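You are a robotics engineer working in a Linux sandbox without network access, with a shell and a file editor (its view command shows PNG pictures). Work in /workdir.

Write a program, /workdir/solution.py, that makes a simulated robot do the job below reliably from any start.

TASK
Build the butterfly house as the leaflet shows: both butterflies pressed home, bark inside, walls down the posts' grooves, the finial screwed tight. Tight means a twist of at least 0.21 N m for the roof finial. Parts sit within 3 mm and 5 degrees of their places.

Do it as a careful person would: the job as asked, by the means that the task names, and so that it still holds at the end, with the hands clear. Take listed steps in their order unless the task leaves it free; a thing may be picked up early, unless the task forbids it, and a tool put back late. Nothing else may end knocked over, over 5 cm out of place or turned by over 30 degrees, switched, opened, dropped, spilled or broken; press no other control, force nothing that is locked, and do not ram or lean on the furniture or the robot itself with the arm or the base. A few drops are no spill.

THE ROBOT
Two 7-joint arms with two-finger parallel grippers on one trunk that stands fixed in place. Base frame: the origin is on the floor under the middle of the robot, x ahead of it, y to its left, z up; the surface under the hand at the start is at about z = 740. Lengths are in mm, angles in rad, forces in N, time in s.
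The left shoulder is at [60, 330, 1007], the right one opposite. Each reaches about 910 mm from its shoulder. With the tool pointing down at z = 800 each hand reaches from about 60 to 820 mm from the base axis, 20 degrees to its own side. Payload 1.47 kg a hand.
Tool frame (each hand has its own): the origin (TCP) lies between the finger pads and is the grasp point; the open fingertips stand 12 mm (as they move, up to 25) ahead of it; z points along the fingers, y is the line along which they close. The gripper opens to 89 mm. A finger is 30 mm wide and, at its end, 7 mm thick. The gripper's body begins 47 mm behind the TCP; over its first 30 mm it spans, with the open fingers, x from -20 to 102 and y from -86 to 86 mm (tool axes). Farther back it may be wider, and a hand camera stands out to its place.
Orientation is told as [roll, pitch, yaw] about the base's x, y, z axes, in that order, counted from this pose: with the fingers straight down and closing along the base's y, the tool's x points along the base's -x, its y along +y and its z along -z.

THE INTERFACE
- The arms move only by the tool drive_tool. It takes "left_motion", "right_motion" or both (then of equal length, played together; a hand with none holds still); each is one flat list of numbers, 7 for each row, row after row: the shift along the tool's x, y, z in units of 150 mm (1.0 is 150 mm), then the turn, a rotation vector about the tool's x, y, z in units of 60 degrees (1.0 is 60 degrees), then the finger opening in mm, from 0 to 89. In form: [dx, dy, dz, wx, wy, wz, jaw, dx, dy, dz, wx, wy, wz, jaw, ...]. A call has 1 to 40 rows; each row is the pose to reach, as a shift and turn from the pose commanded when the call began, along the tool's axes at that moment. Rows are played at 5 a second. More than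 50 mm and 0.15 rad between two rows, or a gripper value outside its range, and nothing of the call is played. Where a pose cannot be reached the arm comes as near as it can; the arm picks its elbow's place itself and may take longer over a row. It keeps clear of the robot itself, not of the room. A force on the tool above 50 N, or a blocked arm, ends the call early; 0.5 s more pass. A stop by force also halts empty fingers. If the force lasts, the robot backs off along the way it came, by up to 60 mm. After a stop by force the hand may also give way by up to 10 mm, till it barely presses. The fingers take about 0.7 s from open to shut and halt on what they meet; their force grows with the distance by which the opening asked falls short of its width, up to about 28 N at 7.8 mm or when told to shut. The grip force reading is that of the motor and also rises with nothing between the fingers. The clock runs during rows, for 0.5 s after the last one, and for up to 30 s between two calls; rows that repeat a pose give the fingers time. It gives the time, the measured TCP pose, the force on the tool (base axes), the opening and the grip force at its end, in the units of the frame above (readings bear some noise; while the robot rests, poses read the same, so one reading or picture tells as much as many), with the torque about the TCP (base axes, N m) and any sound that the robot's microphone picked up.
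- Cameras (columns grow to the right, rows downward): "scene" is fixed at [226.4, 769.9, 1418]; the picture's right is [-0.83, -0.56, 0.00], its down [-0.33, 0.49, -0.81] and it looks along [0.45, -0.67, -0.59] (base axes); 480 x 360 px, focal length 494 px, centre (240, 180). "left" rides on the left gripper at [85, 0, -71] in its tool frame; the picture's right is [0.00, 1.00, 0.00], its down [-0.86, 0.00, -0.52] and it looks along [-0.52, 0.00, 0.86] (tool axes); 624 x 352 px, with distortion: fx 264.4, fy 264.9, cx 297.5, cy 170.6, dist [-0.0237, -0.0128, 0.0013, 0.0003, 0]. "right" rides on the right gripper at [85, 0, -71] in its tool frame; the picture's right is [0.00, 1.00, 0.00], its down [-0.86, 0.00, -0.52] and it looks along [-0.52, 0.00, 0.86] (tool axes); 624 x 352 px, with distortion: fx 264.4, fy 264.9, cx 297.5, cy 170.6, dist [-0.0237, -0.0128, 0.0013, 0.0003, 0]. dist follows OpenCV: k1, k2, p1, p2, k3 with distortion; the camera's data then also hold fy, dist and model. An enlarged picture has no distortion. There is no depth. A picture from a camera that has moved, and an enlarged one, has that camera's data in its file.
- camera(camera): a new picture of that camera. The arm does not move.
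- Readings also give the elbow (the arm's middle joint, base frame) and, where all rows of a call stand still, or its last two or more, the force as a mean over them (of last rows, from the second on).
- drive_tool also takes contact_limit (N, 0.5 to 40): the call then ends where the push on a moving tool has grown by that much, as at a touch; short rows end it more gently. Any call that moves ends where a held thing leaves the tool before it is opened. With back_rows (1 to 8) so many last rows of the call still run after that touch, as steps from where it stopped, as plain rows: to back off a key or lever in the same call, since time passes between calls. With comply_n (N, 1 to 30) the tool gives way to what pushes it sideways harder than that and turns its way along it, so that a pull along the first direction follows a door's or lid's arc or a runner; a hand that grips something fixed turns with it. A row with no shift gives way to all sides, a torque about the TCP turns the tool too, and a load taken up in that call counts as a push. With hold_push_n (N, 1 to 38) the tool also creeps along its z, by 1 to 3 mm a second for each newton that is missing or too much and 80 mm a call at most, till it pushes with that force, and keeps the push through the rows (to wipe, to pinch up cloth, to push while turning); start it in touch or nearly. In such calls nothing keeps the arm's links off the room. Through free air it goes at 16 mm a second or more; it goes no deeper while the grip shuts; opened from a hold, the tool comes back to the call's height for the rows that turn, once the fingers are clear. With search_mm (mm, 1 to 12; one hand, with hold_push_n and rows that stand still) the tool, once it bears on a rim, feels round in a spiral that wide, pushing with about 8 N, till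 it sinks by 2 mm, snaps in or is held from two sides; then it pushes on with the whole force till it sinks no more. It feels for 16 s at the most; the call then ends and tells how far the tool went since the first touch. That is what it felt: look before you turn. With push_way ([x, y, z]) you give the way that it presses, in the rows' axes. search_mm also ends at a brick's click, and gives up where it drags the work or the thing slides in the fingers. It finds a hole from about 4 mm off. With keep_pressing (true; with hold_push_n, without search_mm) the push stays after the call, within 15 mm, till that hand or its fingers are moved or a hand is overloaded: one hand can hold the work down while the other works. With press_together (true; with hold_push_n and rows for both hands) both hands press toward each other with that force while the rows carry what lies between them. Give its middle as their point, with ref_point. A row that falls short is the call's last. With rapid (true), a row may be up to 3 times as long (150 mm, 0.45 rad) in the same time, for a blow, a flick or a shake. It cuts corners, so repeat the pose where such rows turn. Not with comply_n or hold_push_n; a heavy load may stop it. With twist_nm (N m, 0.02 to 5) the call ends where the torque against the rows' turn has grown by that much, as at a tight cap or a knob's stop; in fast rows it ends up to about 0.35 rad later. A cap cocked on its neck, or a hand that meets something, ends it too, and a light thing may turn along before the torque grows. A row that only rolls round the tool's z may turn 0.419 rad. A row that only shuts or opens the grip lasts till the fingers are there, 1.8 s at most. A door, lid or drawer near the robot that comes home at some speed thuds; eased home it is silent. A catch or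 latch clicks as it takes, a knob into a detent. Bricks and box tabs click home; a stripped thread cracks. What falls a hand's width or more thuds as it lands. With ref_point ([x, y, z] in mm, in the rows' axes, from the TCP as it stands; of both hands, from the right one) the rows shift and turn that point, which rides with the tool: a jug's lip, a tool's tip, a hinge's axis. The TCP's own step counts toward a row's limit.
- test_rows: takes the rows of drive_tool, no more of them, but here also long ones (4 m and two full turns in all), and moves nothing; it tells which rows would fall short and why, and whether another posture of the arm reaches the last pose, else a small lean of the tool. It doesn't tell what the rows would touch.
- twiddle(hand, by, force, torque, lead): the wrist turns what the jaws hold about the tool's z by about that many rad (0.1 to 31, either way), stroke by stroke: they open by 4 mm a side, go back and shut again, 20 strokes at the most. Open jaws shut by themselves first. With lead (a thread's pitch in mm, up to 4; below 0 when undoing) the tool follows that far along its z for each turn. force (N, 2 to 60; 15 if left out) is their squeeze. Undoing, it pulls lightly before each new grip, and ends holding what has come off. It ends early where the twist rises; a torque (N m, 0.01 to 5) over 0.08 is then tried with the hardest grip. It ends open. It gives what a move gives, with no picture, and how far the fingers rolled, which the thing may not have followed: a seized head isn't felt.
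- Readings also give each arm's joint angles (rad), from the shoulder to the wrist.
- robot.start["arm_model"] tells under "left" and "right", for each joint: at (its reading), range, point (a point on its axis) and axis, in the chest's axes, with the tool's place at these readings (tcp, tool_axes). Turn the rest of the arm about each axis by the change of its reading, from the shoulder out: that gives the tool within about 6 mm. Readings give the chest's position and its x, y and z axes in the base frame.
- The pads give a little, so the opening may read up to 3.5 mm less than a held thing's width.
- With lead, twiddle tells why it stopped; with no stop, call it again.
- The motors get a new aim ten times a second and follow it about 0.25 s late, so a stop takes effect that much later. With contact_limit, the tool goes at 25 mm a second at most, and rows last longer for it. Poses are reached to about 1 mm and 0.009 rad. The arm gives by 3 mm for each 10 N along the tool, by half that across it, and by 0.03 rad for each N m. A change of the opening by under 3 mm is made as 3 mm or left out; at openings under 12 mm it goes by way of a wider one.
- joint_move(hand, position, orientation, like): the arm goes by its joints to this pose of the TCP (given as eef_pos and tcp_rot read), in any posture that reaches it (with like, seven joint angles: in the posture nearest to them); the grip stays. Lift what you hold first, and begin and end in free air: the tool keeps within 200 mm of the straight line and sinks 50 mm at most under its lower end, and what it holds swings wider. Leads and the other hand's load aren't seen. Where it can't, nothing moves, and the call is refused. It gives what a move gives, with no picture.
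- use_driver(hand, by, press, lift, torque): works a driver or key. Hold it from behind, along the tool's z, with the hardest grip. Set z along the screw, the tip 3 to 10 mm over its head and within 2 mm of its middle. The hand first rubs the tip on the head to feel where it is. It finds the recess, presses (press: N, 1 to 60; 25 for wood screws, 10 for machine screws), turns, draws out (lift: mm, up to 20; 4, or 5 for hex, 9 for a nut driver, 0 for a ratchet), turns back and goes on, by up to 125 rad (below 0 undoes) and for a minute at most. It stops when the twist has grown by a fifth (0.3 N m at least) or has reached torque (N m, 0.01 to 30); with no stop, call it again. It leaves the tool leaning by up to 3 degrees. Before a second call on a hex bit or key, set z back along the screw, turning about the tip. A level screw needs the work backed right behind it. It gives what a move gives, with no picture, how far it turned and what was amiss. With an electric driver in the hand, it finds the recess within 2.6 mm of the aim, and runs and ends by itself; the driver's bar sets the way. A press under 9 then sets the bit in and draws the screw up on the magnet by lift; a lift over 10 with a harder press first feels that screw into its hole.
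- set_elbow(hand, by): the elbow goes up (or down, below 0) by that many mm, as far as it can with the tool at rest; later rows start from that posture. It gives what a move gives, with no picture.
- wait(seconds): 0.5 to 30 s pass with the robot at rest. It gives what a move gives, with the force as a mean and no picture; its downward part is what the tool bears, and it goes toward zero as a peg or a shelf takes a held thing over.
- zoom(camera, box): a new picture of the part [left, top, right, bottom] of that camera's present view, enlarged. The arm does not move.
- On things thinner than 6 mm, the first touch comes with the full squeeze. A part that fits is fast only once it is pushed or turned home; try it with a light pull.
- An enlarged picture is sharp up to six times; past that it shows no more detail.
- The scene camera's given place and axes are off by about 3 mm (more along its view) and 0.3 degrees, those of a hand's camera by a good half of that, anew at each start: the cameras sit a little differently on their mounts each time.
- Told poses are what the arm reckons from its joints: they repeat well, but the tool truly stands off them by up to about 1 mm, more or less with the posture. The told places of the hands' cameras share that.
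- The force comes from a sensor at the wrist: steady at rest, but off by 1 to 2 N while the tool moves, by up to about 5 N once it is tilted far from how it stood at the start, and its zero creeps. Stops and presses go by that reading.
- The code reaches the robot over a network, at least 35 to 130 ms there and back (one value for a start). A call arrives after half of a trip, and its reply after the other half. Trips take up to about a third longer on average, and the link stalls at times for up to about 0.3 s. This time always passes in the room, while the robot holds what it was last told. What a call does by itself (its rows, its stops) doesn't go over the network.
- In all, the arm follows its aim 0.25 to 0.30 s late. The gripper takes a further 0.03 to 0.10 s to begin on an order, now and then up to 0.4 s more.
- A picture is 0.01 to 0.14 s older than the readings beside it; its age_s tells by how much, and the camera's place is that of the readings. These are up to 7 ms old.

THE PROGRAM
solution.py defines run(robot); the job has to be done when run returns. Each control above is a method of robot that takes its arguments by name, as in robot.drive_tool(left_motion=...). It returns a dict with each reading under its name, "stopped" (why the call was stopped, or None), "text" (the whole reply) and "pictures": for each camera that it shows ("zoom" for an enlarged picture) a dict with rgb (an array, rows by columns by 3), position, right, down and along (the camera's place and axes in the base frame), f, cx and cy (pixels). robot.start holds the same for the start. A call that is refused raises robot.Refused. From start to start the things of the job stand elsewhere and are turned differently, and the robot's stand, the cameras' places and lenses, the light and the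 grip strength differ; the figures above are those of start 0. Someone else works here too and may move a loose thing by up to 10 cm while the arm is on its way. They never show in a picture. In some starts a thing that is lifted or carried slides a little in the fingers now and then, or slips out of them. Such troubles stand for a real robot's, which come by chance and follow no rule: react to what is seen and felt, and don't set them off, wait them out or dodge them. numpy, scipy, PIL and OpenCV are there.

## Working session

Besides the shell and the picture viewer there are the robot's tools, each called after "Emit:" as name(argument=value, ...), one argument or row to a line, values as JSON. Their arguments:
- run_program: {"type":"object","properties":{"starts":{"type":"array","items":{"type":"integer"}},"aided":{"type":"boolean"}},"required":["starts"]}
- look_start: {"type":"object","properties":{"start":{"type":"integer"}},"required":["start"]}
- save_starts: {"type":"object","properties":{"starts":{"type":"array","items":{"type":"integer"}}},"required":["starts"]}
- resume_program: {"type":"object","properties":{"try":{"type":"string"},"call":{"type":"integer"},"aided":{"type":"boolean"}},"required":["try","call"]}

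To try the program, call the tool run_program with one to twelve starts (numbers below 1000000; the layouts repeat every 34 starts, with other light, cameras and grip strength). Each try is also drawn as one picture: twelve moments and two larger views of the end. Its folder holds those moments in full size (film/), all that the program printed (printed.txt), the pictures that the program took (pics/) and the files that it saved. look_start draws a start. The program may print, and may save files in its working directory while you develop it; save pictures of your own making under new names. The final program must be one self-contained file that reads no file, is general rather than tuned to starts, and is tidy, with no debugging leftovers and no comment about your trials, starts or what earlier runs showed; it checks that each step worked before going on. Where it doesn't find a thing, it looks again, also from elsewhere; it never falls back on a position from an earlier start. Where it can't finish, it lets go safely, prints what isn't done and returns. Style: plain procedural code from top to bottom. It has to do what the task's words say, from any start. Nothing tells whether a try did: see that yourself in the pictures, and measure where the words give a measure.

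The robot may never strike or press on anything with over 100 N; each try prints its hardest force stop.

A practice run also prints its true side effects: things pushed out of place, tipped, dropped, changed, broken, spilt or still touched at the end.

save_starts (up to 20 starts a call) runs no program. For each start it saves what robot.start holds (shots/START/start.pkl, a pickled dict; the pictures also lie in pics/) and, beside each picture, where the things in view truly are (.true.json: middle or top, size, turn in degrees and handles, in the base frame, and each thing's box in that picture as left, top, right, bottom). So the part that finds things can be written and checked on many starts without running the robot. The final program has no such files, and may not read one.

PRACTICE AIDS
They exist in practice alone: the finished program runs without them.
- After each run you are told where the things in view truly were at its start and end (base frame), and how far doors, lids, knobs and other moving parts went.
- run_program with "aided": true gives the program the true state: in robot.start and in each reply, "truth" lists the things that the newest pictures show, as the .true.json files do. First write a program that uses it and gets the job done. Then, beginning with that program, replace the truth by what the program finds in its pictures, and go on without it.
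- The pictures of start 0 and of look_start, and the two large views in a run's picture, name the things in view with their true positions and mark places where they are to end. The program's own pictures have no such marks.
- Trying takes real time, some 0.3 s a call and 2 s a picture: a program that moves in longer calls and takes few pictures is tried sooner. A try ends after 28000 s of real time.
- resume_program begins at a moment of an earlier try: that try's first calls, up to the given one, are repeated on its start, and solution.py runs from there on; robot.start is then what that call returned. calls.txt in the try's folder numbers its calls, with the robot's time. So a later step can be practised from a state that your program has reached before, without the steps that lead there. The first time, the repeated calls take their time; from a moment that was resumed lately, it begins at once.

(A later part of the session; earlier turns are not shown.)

```bash
cd /workdir; cat src/b_arms.py
```

```text
# ---------------------------------------------------------------- the arms and the room that they need

TABLE = 740.0
LEAFLET = 868.0
SHOULDER = {"left": np.array([60, 330, 1007.0]), "right": np.array([60, -330, 1007.0])}
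SIDE = {"left": 1, "right": -1}
SIGNS = {"left": np.array([-1, 1, -1, 1, -1, 1, -1.0]), "right": np.ones(7)}
LOWEST = np.array([-3.054, -2.024, -3.054, 0.5, -3.054, -1.658, -3.054])
HIGHEST = np.array([3.054, 2.059, 3.054, 3.0, 3.054, 2.4, 3.054])
UPPER_ARM, FOREARM, WRIST = np.array([[52.5, 0, 293], [-77.5, 0, 342.5], [-76, 0, 97]])
FLANGE = yawed(180, (0, 0, 150))
DOWN = np.diag([-1.0, 1, -1])
CAMERA = pose((85, 0, -70.5), np.array([[0, 1, 0], [-0.855, 0, -0.5186], [-0.5186, 0, 0.855]]).T)
HOUSING = [taper([(-47, 21, 49), (-105, 30, 49), (-150, 37.5, 38)]), box((-58, -30), (-16, 16), (-122, -85)),
           solid(at(CAMERA, list(itertools.product((-15, 15), (-15, 15), (-30, -1))))),
           solid([(x, y, z) for x, z in ((30, -112), (30, -148), (104, -100), (88, -88)) for y in (-12, 12)])]
LINK_BALLS = ((4, np.outer(np.arange(-300, 1, 50), Z), 60), (5, np.array([[-40, 0, 0]]), 62),
              (6, np.outer(np.arange(-135, -20, 22), Z), 52))
# The searches for a way, in their order: the room that is wanted, the kind of search and its effort.
SEARCHES = ((25, "vias", 0), (25, "level", 0), (25, "vias", 30), (16, "level", 0), (16, "vias", 30), (16, "trees", 200),
            (9, "level", 0), (9, "trees", 300), (4, "trees", 500))


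def spin(axis, angle):
    """Turns about the y axis (1) or the z axis (2) by an array of angles."""
    i, j = (axis + 1) % 3, (axis + 2) % 3
    R = np.zeros(np.shape(angle) + (3, 3))
    R[..., axis, axis] = 1
    R[..., i, i] = R[..., j, j] = np.cos(angle)
    R[..., j, i] = np.sin(angle)
    R[..., i, j] = -R[..., j, i]
    return R


def forward(hand, q):
    """The poses of the seven joints and of the tool, for one posture or for many."""
    q = np.asarray(q) * SIGNS[hand]
    frames = [pose(SHOULDER[hand])]
    for k, offset in enumerate((0, 0, 0, UPPER_ARM, FOREARM, 0, WRIST)):
        link = np.zeros(q.shape[:-1] + (4, 4))
        link[..., :3, :3], link[..., :3, 3], link[..., 3, 3] = spin(2 - k % 2, q[..., k]), offset, 1
        frames.append(frames[-1] @ link)
    return frames[1:] + [frames[-1] @ FLANGE]


def postures(hand, T):
    """The postures that bring the tool to a pose, sampled along the last joint."""
    q7 = np.linspace(-2.9, 2.9, 120)
    flange = T @ inv(FLANGE)
    R6 = flange[:3, :3] @ spin(2, -q7)
    wrist = flange[:3, 3] - R6 @ WRIST - SHOULDER[hand]
    cosine = (norm(wrist) ** 2 - norm(UPPER_ARM) ** 2 - norm(FOREARM) ** 2) / (2 * norm(UPPER_ARM) * norm(FOREARM))
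    q7, R6, wrist, cosine = (v[np.abs(cosine) < 1] for v in (q7, R6, wrist, cosine))
    q4 = np.arccos(cosine) + np.arccos(unit(UPPER_ARM) @ unit(FOREARM))
    seen4, seen6 = UPPER_ARM @ spin(1, q4) + FOREARM, np.einsum("nij,ni->nj", R6, wrist)
    cosine = seen4[:, 2] / np.hypot(seen6[:, 0], seen6[:, 2])
    q7, R6, q4, seen4, seen6, cosine = (v[np.abs(cosine) < 1] for v in (q7, R6, q4, seen4, seen6, cosine))
    q6 = -np.arccos(cosine) - np.arctan2(seen6[:, 0], seen6[:, 2])
    seen5 = np.einsum("nij,nj->ni", spin(1, q6), seen6)
    q5 = np.arctan2(seen4[:, 1], seen4[:, 0]) - np.arctan2(seen5[:, 1], seen5[:, 0])
    R3 = R6 @ spin(1, -q6) @ spin(2, -q5) @ spin(1, -q4)
    q1, q2, q3 = np.arctan2(R3[:, 1, 2], R3[:, 0, 2]), np.arccos(R3[:, 2, 2].clip(-1, 1)), np.arctan2(R3[:, 2, 1], -R3[:, 2, 0])
    Q = np.r_[np.c_[q1, q2, q3, q4, q5, q6, q7], np.c_[q1 + np.pi, -q2, q3 + np.pi, q4, q5, q6, q7]]
    return ((Q + np.pi) % (2 * np.pi) - np.pi) * SIGNS[hand]


def strain(Q):
    """How awkward postures are: near a joint's end, stretched, twisted or with a straight wrist."""
    spare = np.minimum(Q - LOWEST, HIGHEST - Q)
    cost = 12 * (np.maximum(0.5 - spare, 0) ** 2).sum(-1) + 0.25 * (Q[..., [0, 2, 4]] ** 2).sum(-1)
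    return np.where((spare.min(-1) > 0.15) & (Q[..., 5] > 0.25), cost + np.maximum(0.6 - Q[..., 5], 0), np.inf)


def follow(hand, Q, T):
    """The postures that the arm takes on a short straight way from the postures Q to the pose T (nan: none)."""
    for _ in range(12):
        frames = forward(hand, Q)
        tool = frames[7]
        miss = np.c_[(T[:3, 3] - tool[:, :3, 3]) / 300,
                     Rotation.from_matrix(T[:3, :3] @ tool[:, :3, :3].transpose(0, 2, 1)).as_rotvec()]
        if norm(miss).max() < 1e-3:
            break
        axes = np.stack([frames[k][:, :3, 2 - k % 2] for k in range(7)], 1) * SIGNS[hand][:, None]
        arms = np.stack([tool[:, :3, 3] - frames[k][:, :3, 3] for k in range(7)], 1)
        rates = np.concatenate([np.cross(axes, arms) / 300, axes], 2)
        step = (rates @ np.linalg.solve(rates.transpose(0, 2, 1) @ rates + 1e-4 * np.eye(6), miss[..., None]))[..., 0]
        Q = Q + step / np.maximum(1, norm(step) / 0.25)[:, None]
    return np.where(norm(miss)[:, None] < 2e-3, Q, np.nan)


def dots(solids, spacing):
    """Points spread over the skins of solids, their corners among them."""
    points = [s["points"] for s in solids]
    for triangle in np.concatenate([s["triangles"] for s in solids]):
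        n = int(norm(triangle - np.roll(triangle, 1, 0)).max() * 1.5 / spacing) + 1
        points.append(np.array([(i, j, n - i - j) for i in range(n + 1) for j in range(n + 1 - i)]) / n @ triangle)
    points = np.concatenate(points)
    return points[np.sort(np.unique(np.rint(points / spacing), axis=0, return_index=True)[1])]


@functools.cache
def gripper_solids(gap):
    return finger_solids(gap) + HOUSING


def gripper_at(T, gap):
    """A gripper as a thing to keep clear of."""
    return dict(pose=T, model=dict(solids=gripper_solids(gap), corners=SHAPES["hand"]["corners"]))


@functools.cache
def gripper_balls(gap, coarse=False):
    """Points on the gripper and between its fingers, with the room that each needs around it."""
    solids = gripper_solids(gap)
    groups = ((solids[:8], 14, 3), (solids[8:], 22, 8)) if coarse else ((solids[:4], 6, 1), (solids[4:], 12, 5))
    between = [(x, 0, z, 1) for x in (-15, 0, 15) for z in (-20, -30, -40)]
    return np.concatenate([np.c_[points, np.full(len(points), room)]
                           for group, spacing, room in groups for points in [dots(group, spacing)]] + [between])


@functools.cache
def part_balls(kind):
    points = dots(SHAPES[kind]["solids"], 5 + SHAPES[kind]["size"] / 30)
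    return np.c_[points, np.zeros(len(points))]


def placed(T, balls):
    """Balls (x, y, z, radius) as carried by one pose or by many."""
    centres = balls[:, :3] @ np.swapaxes(T[..., :3, :3], -1, -2) + T[..., None, :3, 3]
    return np.concatenate([centres, np.broadcast_to(balls[:, 3:], centres.shape[:-1] + (1,))], -1)


def link_balls(frames):
    return np.concatenate([placed(frames[k], np.c_[points, np.full(len(points), radius)])
                           for k, points, radius in LINK_BALLS], -2)


def clearance(balls, things, enough=25.0, table=TABLE, rod=6):
    """The least room between each set of balls and the table or the things. The thin rod counts as thicker."""
    flat = balls.reshape(-1, 4)
    room = np.minimum(flat[:, 2] - flat[:, 3] - table, enough)
    low, high = (flat[:, :3] - flat[:, 3:] - enough).T.copy(), (flat[:, :3] + flat[:, 3:] + enough).T.copy()
    for thing in things:
        model = thing.get("model") or SHAPES[thing["kind"]]
        corners = at(thing["pose"], model["corners"])
        near = np.flatnonzero(low[2] < corners[:, 2].max())
        for k in (0, 1):
            near = near[(low[k, near] < corners[:, k].max()) & (high[k, near] > corners[:, k].min())]
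        if len(near):
            local = at(inv(thing["pose"]), flat[near, :3])
            for piece in model["solids"]:
                radius = flat[near, 3] + rod * (np.sort(piece["high"] - piece["low"])[1] < 7)
                beyond = norm(local - local.clip(piece["low"], piece["high"]))
                close = beyond - radius < room[near]
                distance = outside(piece, local[close])
                distance = np.where(distance > 0, np.maximum(distance, beyond[close]), distance) - radius[close]
                room[near[close]] = np.minimum(room[near[close]], distance)
    return room.reshape(balls.shape[:-1]).min(-1)


def within_reach(hand, poses):
    return all(norm(at(T, (0, 0, -247)) - SHOULDER[hand]) < 720 and SIDE[hand] * T[1, 3] > -270 for T in poses)


def reach(hand, poses, things):
    """The easiest postures for straight moves from the first of the poses to each other one, and their strain."""
    if not within_reach(hand, poses):
        return None
    Q = postures(hand, poses[0])
    cost = strain(Q)
    if not np.isfinite(cost).any():
        return None
    Q = Q[np.argsort(cost)[:min(np.isfinite(cost).sum(), 25):3]]
    Q = np.stack([Q] + [follow(hand, Q, T) for T in poses[1:]], 1)
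    Q = Q[np.isfinite(strain(Q)).all(1)]
    if len(Q):
        Q = Q[clearance(link_balls(forward(hand, Q)), things, 10.0).min(1) > 5]
    if not len(Q):
        return None
    cost = strain(Q).max(1)
    return Q[cost.argmin()], cost.min()


def joint_distance(a, b):
    return norm((a - b) * (1.5, 1.5, 1, 1.2, 0.6, 0.6, 0.4))


def nudged(hand, q, by, yaw=0.0):
    """The posture that an arm takes when its tool shifts and turns by so much, or None if that is too awkward."""
    T = forward(hand, q)[7]
    q = follow(hand, q[None], shifted(turned(T, yaw * Z, T[:3, 3]), by))[0]
    return q if np.isfinite(strain(q)) else None


def grow_way(hand, start, goal, free_share, tries):
    """Grows a tree of postures from each end until the two meet. Returns the postures on that way."""
    trees = [[[start]], [[goal]]]
    for k in range(tries):
        own, other = trees[k % 2], trees[1 - k % 2]
        if k % 6 < 4:
            by = RNG.normal((0, 0, 40), 70) if k % 5 else RNG.uniform(20, 150) * Z
            target = nudged(hand, own[RNG.integers(len(own))][-1], by, RNG.normal(0, 0.5) * (k % 5 > 2))
        else:
            target = start + RNG.random() * (goal - start) + RNG.normal(size=7) * RNG.uniform(0.1, 0.7)
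        for tree in (own, other) if target is not None and np.isfinite(strain(target)) else ():
            path = min(tree, key=lambda path: joint_distance(path[-1], target))
            share = free_share(path[-1], target)
            if share < 1:
                target = path[-1] + 0.75 * share * (target - path[-1])
                if joint_distance(path[-1], target) < 0.05:
                    break
            tree.append(path + [target])
            if share == 1 and tree is other:
                return trees[0][-1] + trees[1][-1][-2::-1]
    return []


def shortest_way(nodes, penalties, free_share, free, tries):
    """The cheapest free way from the first of these postures to the last one. Some pairs are known to be free."""
    length = joint_distance(nodes[:, None], nodes) + penalties + penalties[:, None]
    for _ in range(tries):
        before = dijkstra(length, indices=len(nodes) - 1, return_predecessors=True)[1]
        if before[0] < 0:
            break
        route = [0]
        while route[-1] != len(nodes) - 1:
            route.append(before[route[-1]])
        steps = list(zip(route, route[1:]))
        for a, b in steps[-1:] + steps[:-1]:
            if (a, b) not in free and free_share(nodes[a], nodes[b]) < 1:
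                length[a, b] = length[b, a] = 0
                break
            free.add((a, b))
        else:
            return nodes[route]
    return None


def level_ways(hand, start, goal):
    """Ways on which the tool rises, goes across and turns about the vertical alone, then sinks; the lowest first."""
    A, B = forward(hand, np.array([start, goal]))[7]
    R, across = B[:3, :3] @ A[:3, :3].T, (B - A)[:3, 3] * (1, 1, 0)
    yaw = np.arctan2(R[1, 0] - R[0, 1], R[0, 0] + R[1, 1])
    turn = min((yaw, yaw - 2 * np.pi * np.sign(yaw)), key=lambda turn: abs(abs(turn) - abs(goal[6] - start[6])))
    turns, shifts = int(abs(turn) / 0.45) + 1, int(norm(across) / 120) + 1
    turning, shifting = [(0 * Z, turn / turns)] * turns, [(across / shifts, 0)] * shifts
    both = [(across / max(turns, shifts), turn / max(turns, shifts))] * max(turns, shifts)
    for lift, steps in itertools.product((0, 40, 80, 120, 160), (both, shifting + turning, turning + shifting)):
        way = [start]
        for step in [((max(0, (B - A)[2, 3]) + lift) * Z, 0)] + steps:
            way.append(nudged(hand, way[-1], *step))
            if way[-1] is None:
                break
        else:
            yield way + [goal]


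def find_way(hand, start, goal, groups, things, sway=None, tries=len(SEARCHES)):
    """Postures to pass on a free way to a goal, with these groups of balls riding on the tool.

    With a sway there is a load: it goes low over the bench, and tilts by at most so many degrees more than it has to."""
    ends = forward(hand, np.array([start, goal]))[7]

    def tilts(tools):
        return np.arccos((tools[:, 2, :3] @ ends[:, 2, :3].T).clip(-1, 1)).sum(1) / DEG / 2

    def room(Q):
        frames = forward(hand, Q)
        tools, riding = frames[7], [placed(frames[7], balls) for balls in groups]
        front = tools[:, 0, 3] - 355 - 3 * wanted if sway else riding[0][..., 0].min(1) - 240
        spare = np.stack([clearance(balls, things, 40.0) for balls in riding + [link_balls(frames)]] + [front], 1)
        if sway:
            spare[(tilts(tools) > tilts(ends)[0] + sway) | (tools[:, 2, 3] > max(1100, *ends[:, 2, 3]) + 90)] = -np.inf
        return tools, spare

    def free_share(a, b):
        swing = norm(forward(hand, a)[7][:3, 3] - forward(hand, b)[7][:3, 3]) + 200 * np.abs(a - b).max()
        tools, spare = room(np.linspace(a, b, int(swing / 14) + 3))
        far = norm(tools[:, None, :3, 3] - ends[:, :3, 3])[..., None]
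        free = (spare > np.minimum(wanted, (np.minimum(room_at_ends, wanted) - 3 + wanted / 120 * far).min(1))).all(1)
        return 1 if free.all() else max(0, free.argmin() - 1) / len(free)

    vias = []
    for wanted, search, count in SEARCHES[:tries]:
        room_at_ends = room(np.array([start, goal]))[1]
        for (T, q), k in itertools.product(zip(ends, (start, goal)), range(count * (search == "vias"))):
            aside = RNG.normal(size=3) * (60, 60, 0) * (k % 3) - RNG.uniform(0, 80) * T[:3, 2] * (k % 2)
            via = nudged(hand, q, 240 * ((0.618 * k + wanted / 50) % 1) ** 1.5 * Z + aside)
            if via is not None and room(via[None])[1].min() > wanted:
                vias.append(via)
        if search == "vias":
            nodes = [start, *vias, goal]
        elif search == "trees":
            nodes = grow_way(hand, start, goal, free_share, count)
        else:
            nodes = next((way for way in (level_ways(hand, start, goal) if sway else ())
                          if all(free_share(a, b) == 1 for a, b in zip(way, way[1:]))), [])
        if nodes:
            nodes = np.array(nodes)
            height = (forward(hand, nodes)[7][:, 2, 3] - ends[:, 2, 3].max()).clip(0) * bool(sway)
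            free = set() if search == "vias" else {(k, k + 1) for k in range(len(nodes))}
            way = shortest_way(nodes, 0.2 + height / 120, free_share, free, 200)
            if way is not None:
                return way
    return None
```

```bash
cd /workdir; cat src/g_hands.py
```

```text
# ---------------------------------------------------------------- taking and leaving a part

# Where a hand looks from at the rod, as the part that it holds will hide it; along the tool's axes.
PEEKS = {"roof": ((0, 140, 5), (0, -140, 5)), "finial": ((0, 0, -15),)}
ROD_END = list(itertools.product((-25, 25), (-25, 25), (205, 250)))
GIVE = 0.3


def refit_held(thing, views):
    """Fits the pose of a part in the fingers, in which it may have slid, swung or spun. Tells whether it is there."""
    U, known = tool(thing["held"]), blockers(thing)
    axes, pads = np.kron(np.eye(2), U[:3, :3]), at(U, (0, 0, 12))
    down = U[2, 1] * U[:3, 1] - Z
    best = None
    tries = [(1, 0, 0, 0)] + [(4, slide, 0, 0) for slide in (0, 9, 18)]
    tries += [(4, 0, side * swung, 0) for swung in (15, 32, 48, 64, 80) for side in (1, -1)]
    tries += [(4, 0, 0, side * spun) for spun in range(7, 90, 7) for side in (1, -1) if thing["kind"] == "floor"]
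    for wider, slide, swung, spun in tries:
        if best is None or best["match"] < (0.65 if swung or spun else 0.8 if slide else 0.9):
            errors = axes @ np.diag([1.5 * wider, 1, 1.5 * wider, 0.7 * DEG, 2 * wider * DEG, 1.5 * DEG])
            T = shifted(turned(U @ thing["grip"] @ yawed(spun), swung * DEG * U[:3, 1], pads), slide * down)
            fit = fit_edges(SHAPES[thing["kind"]], T, errors, views, known, pads, 2)
            best = fit if best is None or fit["match"] > best["match"] + 0.02 and fit["length"] > best["length"] / 2 else best
    if best["match"] > 0.45:
        thing["grip"] = inv(U) @ best["pose"]
    return best["match"] > 0.45


def trim(hand, goal, point):
    """Steers the tool until a point that it carries is where it would be with the tool at this pose."""
    for _ in range(3):
        steer(hand, goal, speed=25, contact_limit=6)
        rest()
        if norm((at(tool(hand), point) - at(goal, point))[:2]) < 0.5:
            break


def holds(hand, width):
    return abs(float(reading(hand, "finger_gap")) - width) < 3.5


def check_grip(thing):
    thing["pose"] = tool(thing["held"]) @ thing["grip"]
    if not holds(thing["held"], thing["grasp"]["width"]):
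        lose(thing)
        raise Trouble(f"the {thing['kind']} slipped out of the fingers")


def look_at_held(thing):
    """Notes anew how a part hangs in the fingers, from each hand that sees it."""
    check_grip(thing)
    hands = [hand for hand in HANDS if hand == thing["held"] or sees(hand, tool(thing["held"])[:3, 3])]
    return refit_held(thing, [zoom(hand, at(thing["pose"], SHAPES[thing["kind"]]["corners"]), 1.5) for hand in hands])


def check_base(base, views):
    """Notes anew the pose of what a part goes into; where these views do not show it, the other hand looks."""
    if not refit(base, views):
        check_ahead(views[0]["hand"], [base])


def look_closely(thing, hand):
    """Notes a part's pose anew, and that of what it sits in, from a hand that is near it."""
    kind, base = thing["kind"], thing["base"]
    views = close_views(hand, kind, thing["pose"])
    if base:
        refit(base, views[:1] + [zoom(hand, at(base["pose"], SHAPES[base["kind"]]["corners"][:8]), 1.1)])
    elif not at_rest(thing)[1] and sees(OTHER[hand], thing["pose"][:3, 3]):
        views = close_views(OTHER[hand], kind, thing["pose"])[:1] + views
    if not refit(thing, views):
        lose(thing)
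        raise Trouble(f"the {kind} is not where it was")
    return views


def note_failure(thing, hand, grasp):
    """Makes the next plans shun a grasp."""
    thing["failed"] += ((hand, grasp["number"]),)


def close_on(thing, way, T):
    """Moves the open fingers in round a part at this pose, and shuts them."""
    hand, grasp = way["hand"], way["grasp"]
    there, back, _ = tool_path(grasp, T, 0)
    steer(hand, back, speed=60)
    rest()
    if steer(hand, there, contact_limit=5) or apart(tool(hand), there)[0] < 2.5:
        set_gap(hand, 0)
    if NOW["gap"][hand] or not holds(hand, grasp["width"]):
        set_gap(hand, grasp["open"])
        glide(hand, back)
        note_failure(thing, hand, grasp)
        raise Trouble(f"the fingers did not get hold of the {thing['kind']}")
    thing.update(held=hand, grip=inv(tool(hand)) @ T, grasp=grasp, base=None)


def grip(thing, way, watched):
    """Looks at a part from close by and grips it. Tells whether it was still where the plan had it."""
    hand, grasp, kind = way["hand"], way["grasp"], thing["kind"]
    park(OTHER[hand], (watched + thing["pose"][:3, 3]) / 2)
    set_gap(hand, grasp["open"])
    try:
        travel(hand, way["postures"][1])
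    except Trouble:
        if not lost():
            note_failure(thing, hand, grasp)
        raise
    if not is_as_noted(thing, look_closely(thing, hand)):
        return False
    T = alike(kind, present_pose(thing), way["pose"])
    path = tool_path(grasp, T, way["place"]["sunk"] + RISE)
    distance, angle = apart(path[1], tool(hand))
    if distance > 15 or angle > 12 or room_for(grasp, path, obstacles(thing, *members(thing))) < -1.2:
        return False
    close_on(thing, way, T)
    return True


def take(thing, way, watched):
    """Grips a part and lifts it clear. Tells whether it was where the plan had it, and hangs as planned."""
    hand, loose = way["hand"], not thing["base"] and thing["kind"] not in BIG
    care = {} if at_rest(thing)[1] else dict(contact_limit=8)
    if not grip(thing, way, watched):
        return False
    for shift in way_out(thing) if loose else ():
        glide(hand, shifted(NOW["aim"][hand], shift), contact_limit=6)
    glide(hand, shifted(NOW["aim"][hand], (way["place"]["sunk"] + RISE) * Z), speed=60, **care)
    check_grip(thing)
    planned = thing["grip"]
    if loose and thing["kind"] in LONG:
        higher = nudged(hand, reading(hand, "joint angles"), 80 * Z)
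        if higher is not None:
            travel(hand, higher)
        look_at_held(thing)
    return apart(planned, thing["grip"])[1] < 8


def hand_over(thing, offer, way):
    """Passes a held part to the other hand."""
    giver, taker, kind = offer["hand"], way["hand"], thing["kind"]
    travel(giver, offer["postures"][0])
    check_grip(thing)
    set_gap(taker, way["grasp"]["open"])
    travel(taker, way["postures"][1])
    there = look_at_held(thing)
    T = alike(kind, tool(giver) @ thing["grip"], way["pose"])
    distance, angle = apart(T, way["pose"])
    if not there or distance > 30 or angle > 15:
        raise Trouble(f"the {kind} does not sit in the fingers as it should")
    close_on(thing, way, T)
    set_gap(giver, offer["grasp"]["open"])
    glide(giver, NOW["aim"][giver] @ pose((0, 0, -BACK_OFF)), speed=60)
    check_grip(thing)


def watch(hand, points):
    """Takes a free hand to where its camera sees these points best, across the other camera's line of sight."""
    middle, known = points.mean(0), blockers(load(OTHER[hand])) + arm_blockers(OTHER[hand])
    across = unit(at(tool(OTHER[hand]), CAMERA[:3, 3]) - middle)

    def merit(T):
        eye = at(T, CAMERA[:3, 3])
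        return (1 - hidden(points, eye, known).mean()) * min(1, 1.3 * norm(np.cross(unit(eye - middle), across)))

    stands = [facing((x, SIDE[hand] * y, 1120), middle) for x, y in ((420, 490), (640, 380), (330, 260), (680, 170), (500, 100))]
    now = merit(tool(hand)) * (unit(middle - tool(hand)[:3, 3]) @ (tool(hand) @ CAMERA)[:3, 2] > 0.92)
    for T in sorted(stands, key=merit, reverse=True):
        if now > 0.7 or merit(T) < now + 0.15:
            break
        if clearance(placed(T, riders(hand)), obstacles() + arm_things(OTHER[hand]), 60.0) > 50:
            with contextlib.suppress(Trouble):
                go_to(hand, T)
                break


def side_view(hand, base, points):
    """A view of a seat from the other hand, its camera's place set right by what the seat is in."""
    view = zoom(hand, points, 1.3)
    fit = fit_edges(model_of(base), base["pose"], doubt(2.5, 0.25, 0.25), [view], blockers(base, *members(base)), points.mean(0), 2)
    if fit["match"] < 0.5 or fit["length"] < 200:
        return []
    from_base = view["from base"] @ fit["pose"] @ inv(base["pose"])
    return [dict(view, eye=inv(from_base)[:3, 3], **{"from base": from_base})]


def line_up(thing, way):
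    """Brings a held part right over its seat, by sight. Returns the seat's pose."""
    hand, kind, base, sunk = way["hand"], thing["kind"], way["place"]["base"], way["place"]["sunk"]
    for _ in range(4):
        rest()
        check_grip(thing)
        now = tool(hand) @ thing["grip"]
        foot = foot_of(kind, now)
        joint = np.r_[foot, foot - (20 * Z if not base else (now - base["pose"] @ way["seat"])[2, 3] * Z - (sunk - 5) * Z)]
        views = [zoom(hand, np.r_[joint, at(now, SHAPES[kind]["corners"])], 1.15)]
        if base:
            if SHAPES[kind]["size"] > 100:
                views.append(zoom(hand, joint, 1.4))
            if kind not in PEEKS:
                check_base(base, views + [zoom(hand, at(base["pose"], SHAPES[base["kind"]]["corners"][:8]), 1.1)])
            watch(OTHER[hand], np.r_[foot, foot + 15 * Z, foot - 9 * Z])
            views += [dict(view, stand=views[0]["stand"]) for view in side_view(OTHER[hand], base, joint)]
        if not refit_held(thing, views):
            raise Trouble(f"the {kind} does not sit in the fingers as it should")
        now = tool(hand) @ thing["grip"]
        T = alike(kind, origin(base) @ way["seat"], now)
        hover = shifted(T, (sunk + 10) * Z)
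        distance, angle = apart(hover, now)
        path = tool_path(held_grasp(thing), shifted(T, way["drop"] * Z), sunk + RISE - way["drop"])
        if distance > RISE + 30 or angle > 25 or room_for(held_grasp(thing), path, obstacles()) < (-2.5 if base else -5):
            raise Trouble(f"the {kind} has to be brought to its place anew")
        if distance < 4 and angle < 2:
            return T
        steer(hand, hover @ inv(thing["grip"]), speed=25, contact_limit=6)
        if not base:
            return T
    raise Trouble(f"the {kind} could not be lined up")


def press(hand, force, rows=5):
    """Pushes straight down with a force."""
    play(hand, [NOW["aim"][hand]] * rows, hold_push_n=force, push_way=(-tool(hand)[2, :3]).tolist())


def push_felt(hand):
    rest()
    return reading(hand, "ft_force")[2]


def likeliest_offset(touches):
    """Where a seat most likely is, from where a part has met its rim: near the seat it sits lower, on its chamfer."""
    grid = np.mgrid[-4:4.1:0.25, -4:4.1:0.25].reshape(2, -1).T
    misfit = (norm(grid) / 1.5) ** 2
    if len(touches):
        off = norm(grid[:, None] - touches[:, :2])
        misfit += (touches[:, 2] + (2.4 - off).clip(0)).var(1) * len(touches) / 0.09 + 8 * np.exp(-(off / 0.8) ** 2).sum(1)
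    return grid[misfit.argmin()]


def lower(thing, way, T):
    """Lowers a held part into its seat; where it meets the rim, it tries again a little to the side."""
    hand, sunk, drop = way["hand"], way["place"]["sunk"], way["drop"]
    unloaded = push_felt(hand)

    def move(height, aside, **options):
        return steer(hand, shifted(T, (*aside, height)) @ inv(thing["grip"]), **options)

    def offset():
        return (tool(hand) @ thing["grip"] - T)[:3, 3]

    if not sunk:
        move(-6, (0, 0), speed=10, contact_limit=3)
    else:
        touches, rim = [], sunk
        inside = sunk - (2.5 if thing["kind"] == "finial" else 5)
        for _ in range(8):
            aside = likeliest_offset(np.array(touches))
            trim(hand, shifted(T, (*aside, rim + 3)) @ inv(thing["grip"]), thing["grip"][:3, 3])
            move(sunk - 7, aside, speed=6, contact_limit=3)
            check_grip(thing)
            if offset()[2] > inside:
                press(hand, 6)
            if offset()[2] < inside:
                break
            touches.append(offset() - (0, 0, GIVE * (reading(hand, "ft_force")[2] - unloaded) / 3))
            rim = max(sunk, offset()[2])
            move(rim + 3, offset()[:2], speed=25)
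        else:
            return False
        if thing["kind"] == "finial":
            return True
        if offset()[2] > drop + 12:
            move(drop + 6, offset()[:2], contact_limit=5)
        move(drop or -1.5, offset()[:2], speed=8, contact_limit=4)
        for _ in range(3):
            if offset()[2] > drop + 3:
                press(hand, 8)
    check_grip(thing)
    push = push_felt(hand) - unloaded
    if push > 4:
        glide(hand, shifted(NOW["aim"][hand], GIVE * (push - 2) * Z))
    return offset()[2] < drop + (40 if drop else 6)


def let_go(thing, base, T):
    """Opens the fingers, draws them back and looks where the part has come to rest."""
    hand, kind = thing["held"], thing["kind"]
    height = (tool(hand) @ thing["grip"] - T)[2, 3]
    set_gap(hand, thing["grasp"]["open"])
    seat_in(thing, base, T)
    glide(hand, NOW["aim"][hand] @ pose((0, 0, -BACK_OFF)), speed=80)
    if kind in WALLS and base and base["kind"] == "floor":
        views = close_views(hand, kind, T)
        refit(base, views)
        fits = [fit_edges(SHAPES[kind], shifted(thing["pose"], k * height * Z), doubt(0.7, 0.3, 0.5, 5), views, blockers(thing),
                          searches=2) for k in (0, 0.5, 1)]
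        fit = max(fits, key=lambda fit: fit["match"] + 0.05 * (fit is fits[0]))
        if fit["match"] < 0.4:
            lose(thing)
            raise Trouble(f"the {kind} is not in its grooves")
        seat_in(thing, base, fit["pose"])
    elif not is_fixed(thing):
        look_closely(thing, hand)


def carry(thing, way):
    """Carries a held part to a place and lowers it. Returns its pose there."""
    hand, kind, base, height = way["hand"], thing["kind"], way["place"]["base"], way["place"]["sunk"] + RISE
    hover = shifted(origin(base) @ way["seat"], height * Z) @ inv(thing["grip"])
    peeks = PEEKS.get(kind) if base else None
    arms = np.concatenate([follow(hand, way["postures"][2:], hover @ pose(peek)) for peek in peeks or [(0, 0, 0)]])
    if not np.isfinite(arms).any():
        raise Trouble(f"the {kind} cannot be brought there as it is held")
    travel(hand, arms[np.nan_to_num(strain(arms) + arms[:, 0] * 0, nan=np.inf, posinf=99).argmin()])
    if peeks:
        check_base(base, [zoom(hand, at(base["pose"], corners), 1.2) for corners in (model_of(base)["corners"], ROD_END)])
        steer(hand, shifted(base["pose"] @ way["seat"], height * Z) @ inv(thing["grip"]), speed=80)
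    T = line_up(thing, way)
    NOW["heard"] = ""
    if not lower(thing, way, T):
        steer(hand, shifted(T, height * Z) @ inv(thing["grip"]), speed=60)
        raise Trouble(f"the {kind} would not go in")
    return T


def put_down(thing):
    """Lowers a held part on to a free spot of the table, however it hangs, and lets go."""
    hand = thing["held"]
    look_at_held(thing)
    start, others = tool(hand), obstacles() + arm_things(OTHER[hand])
    others += [dict(t, pose=t["was"]) for t in lost() if t["was"] is not None]
    height = start[2, 3] - lowest(hand) + TABLE + RISE
    poses = np.array([pose((x, y, height), start[:3, :3]) for x in range(470, 760, 25) for y in range(-450, 451, 25)])
    balls = placed(poses, riders(hand)[::3])
    merit = clearance(balls, others, 70.0, -np.inf) - norm(poses[:, :3, 3] - start[:3, 3]) / 10 - 99 * (balls[..., 0].min(1) < 380)
    for T in poses[np.argsort(-merit)[:40:4]]:
        with contextlib.suppress(Trouble):
            go_to(hand, T)
            break
    steer(hand, shifted(tool(hand), (TABLE - 25 - lowest(hand)) * Z), speed=15, contact_limit=4)
    set_gap(hand, thing["grasp"]["open"])
    thing["pose"] = tool(hand) @ thing["grip"]
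    lose(thing)
    glide(hand, NOW["aim"][hand] @ pose((0, 0, -BACK_OFF)), speed=60)


def stroke(hand, T, by, height):
    """Sets a fingertip down on a part, draws it along under a light push and lifts it off."""
    steer(hand, shifted(T, height * Z), speed=60)
    rest()
    if steer(hand, shifted(T, 8 * Z), contact_limit=4):
        steer(hand, shifted(T, -6 * Z), speed=8, contact_limit=2)
        play(hand, [shifted(NOW["aim"][hand], by * k) for k in np.linspace(-0.2, 1, 20).clip(0)],
             hold_push_n=4, push_way=(-tool(hand)[2, :3]).tolist())
    steer(hand, shifted(tool(hand), (T[2, 3] + height - tool(hand)[2, 3]) * Z), speed=60)


def drag(thing, way):
    """Drags a part over the table with the shut fingertips."""
    hand = way["hand"]
    thing["drags"] += 1
    park(OTHER[hand], way["pose"][:3, 3])
    set_gap(hand, 0)
    travel(hand, way["postures"][1])
    before = thing["pose"]
    look_closely(thing, hand)
    if apart(before, thing["pose"])[0] < 8:
        stroke(hand, way["pose"], way["by"], BACK_OFF)
        set_pose(thing, shifted(before, way["by"]))
        lose(thing)


def look_down(floor):
    """Takes a hand to where its camera looks down into the house. Returns that hand."""
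    stands = {hand: leaning(at(floor["pose"], 360 * Z), -30 * SIDE[hand], 28, 180) @ pose((-35, 0, -20)) for hand in HANDS}
    hand = min(HANDS, key=lambda hand: (not reach(hand, [stands[hand]], obstacles()), apart(tool(hand), floor["pose"])[0]))
    park(OTHER[hand], floor["pose"][:3, 3])
    if apart(tool(hand), stands[hand])[0] > 10:
        go_to(hand, stands[hand])
    return hand


def leans(thing, seat):
    """Looks at a strip of bark in the house, which a jolt can leave leaning in its slot. Tells whether it does."""
    floor = thing["base"]
    hand = look_down(floor)
    views = [zoom(hand, at(floor["pose"], list(itertools.product((-half, half), (-half, half), (20, 170))))) for half in (65, 30)]
    check_base(floor, views)
    fits = [fit_edges(SHAPES["bark"], floor["pose"] @ seat @ turned(np.eye(4), lean * DEG * X, 6 * Z), doubt(0.6, 0.7, 0.7),
                      views, blockers(thing)) for lean in (0, 6, -6)]
    best = max(fits, key=lambda fit: fit["match"] + 0.06 * (fit is fits[0]))
    seat_in(thing, floor, best["pose"])
    return best is not fits[0] and best["match"] > 0.45


def set_upright(thing, way):
    """Draws the top of a leaning strip of bark back over its slot."""
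    hand, floor = way["hand"], thing["base"]
    touch = inv(floor["pose"]) @ way["pose"]
    thing["drags"] += 1
    park(OTHER[hand], floor["pose"][:3, 3])
    set_gap(hand, 89)
    travel(hand, way["postures"][1])
    check_base(floor, [zoom(hand, at(floor["pose"], corners), 1.2) for corners in (model_of(floor)["corners"], ROD_END)])
    stroke(hand, floor["pose"] @ touch, way["by"], OVER_ROD)


def push_home(thing, home, force):
    """Pushes on a part's top with the shut fingertips, until it snaps in or the force is reached.

    Returns how far the part then stands above its home."""
    way = min(ways_to_press(thing, home), default=None,
              key=lambda way: way["cost"] + norm(way["postures"][2] - reading(way["hand"], "joint angles")))
    if way is None:
        NOW.pop("site")
        raise Trouble(f"no hand can press on the {thing['kind']}")
    hand, floor, above = way["hand"], thing["base"], max(0, (thing["pose"] - home)[2, 3])
    seat = inv(floor["pose"]) @ way["pose"] @ way["grasp"]["tool"]
    park(OTHER[hand], home[:3, 3])
    set_gap(hand, 0)
    travel(hand, way["postures"][2])
    check_base(floor, [zoom(hand, at(floor["pose"], SHAPES["floor"]["corners"][:8]), 1.1)])
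    there = floor["pose"] @ seat
    steer(hand, shifted(there, (above + 12) * Z), contact_limit=5)
    unloaded, NOW["heard"] = push_felt(hand), ""
    steer(hand, shifted(there, -4 * Z), speed=12, contact_limit=3)
    for _ in range(24):
        snapped = "snap" in NOW["heard"]
        if push_felt(hand) - unloaded > force - 5:
            break
        glide(hand, shifted(NOW["aim"][hand], -2 * Z))
        if snapped:
            break
    above = (tool(hand) - there)[2, 3]
    steer(hand, shifted(there, (max(0, above) + BACK_OFF) * Z), speed=80)
    return above
```

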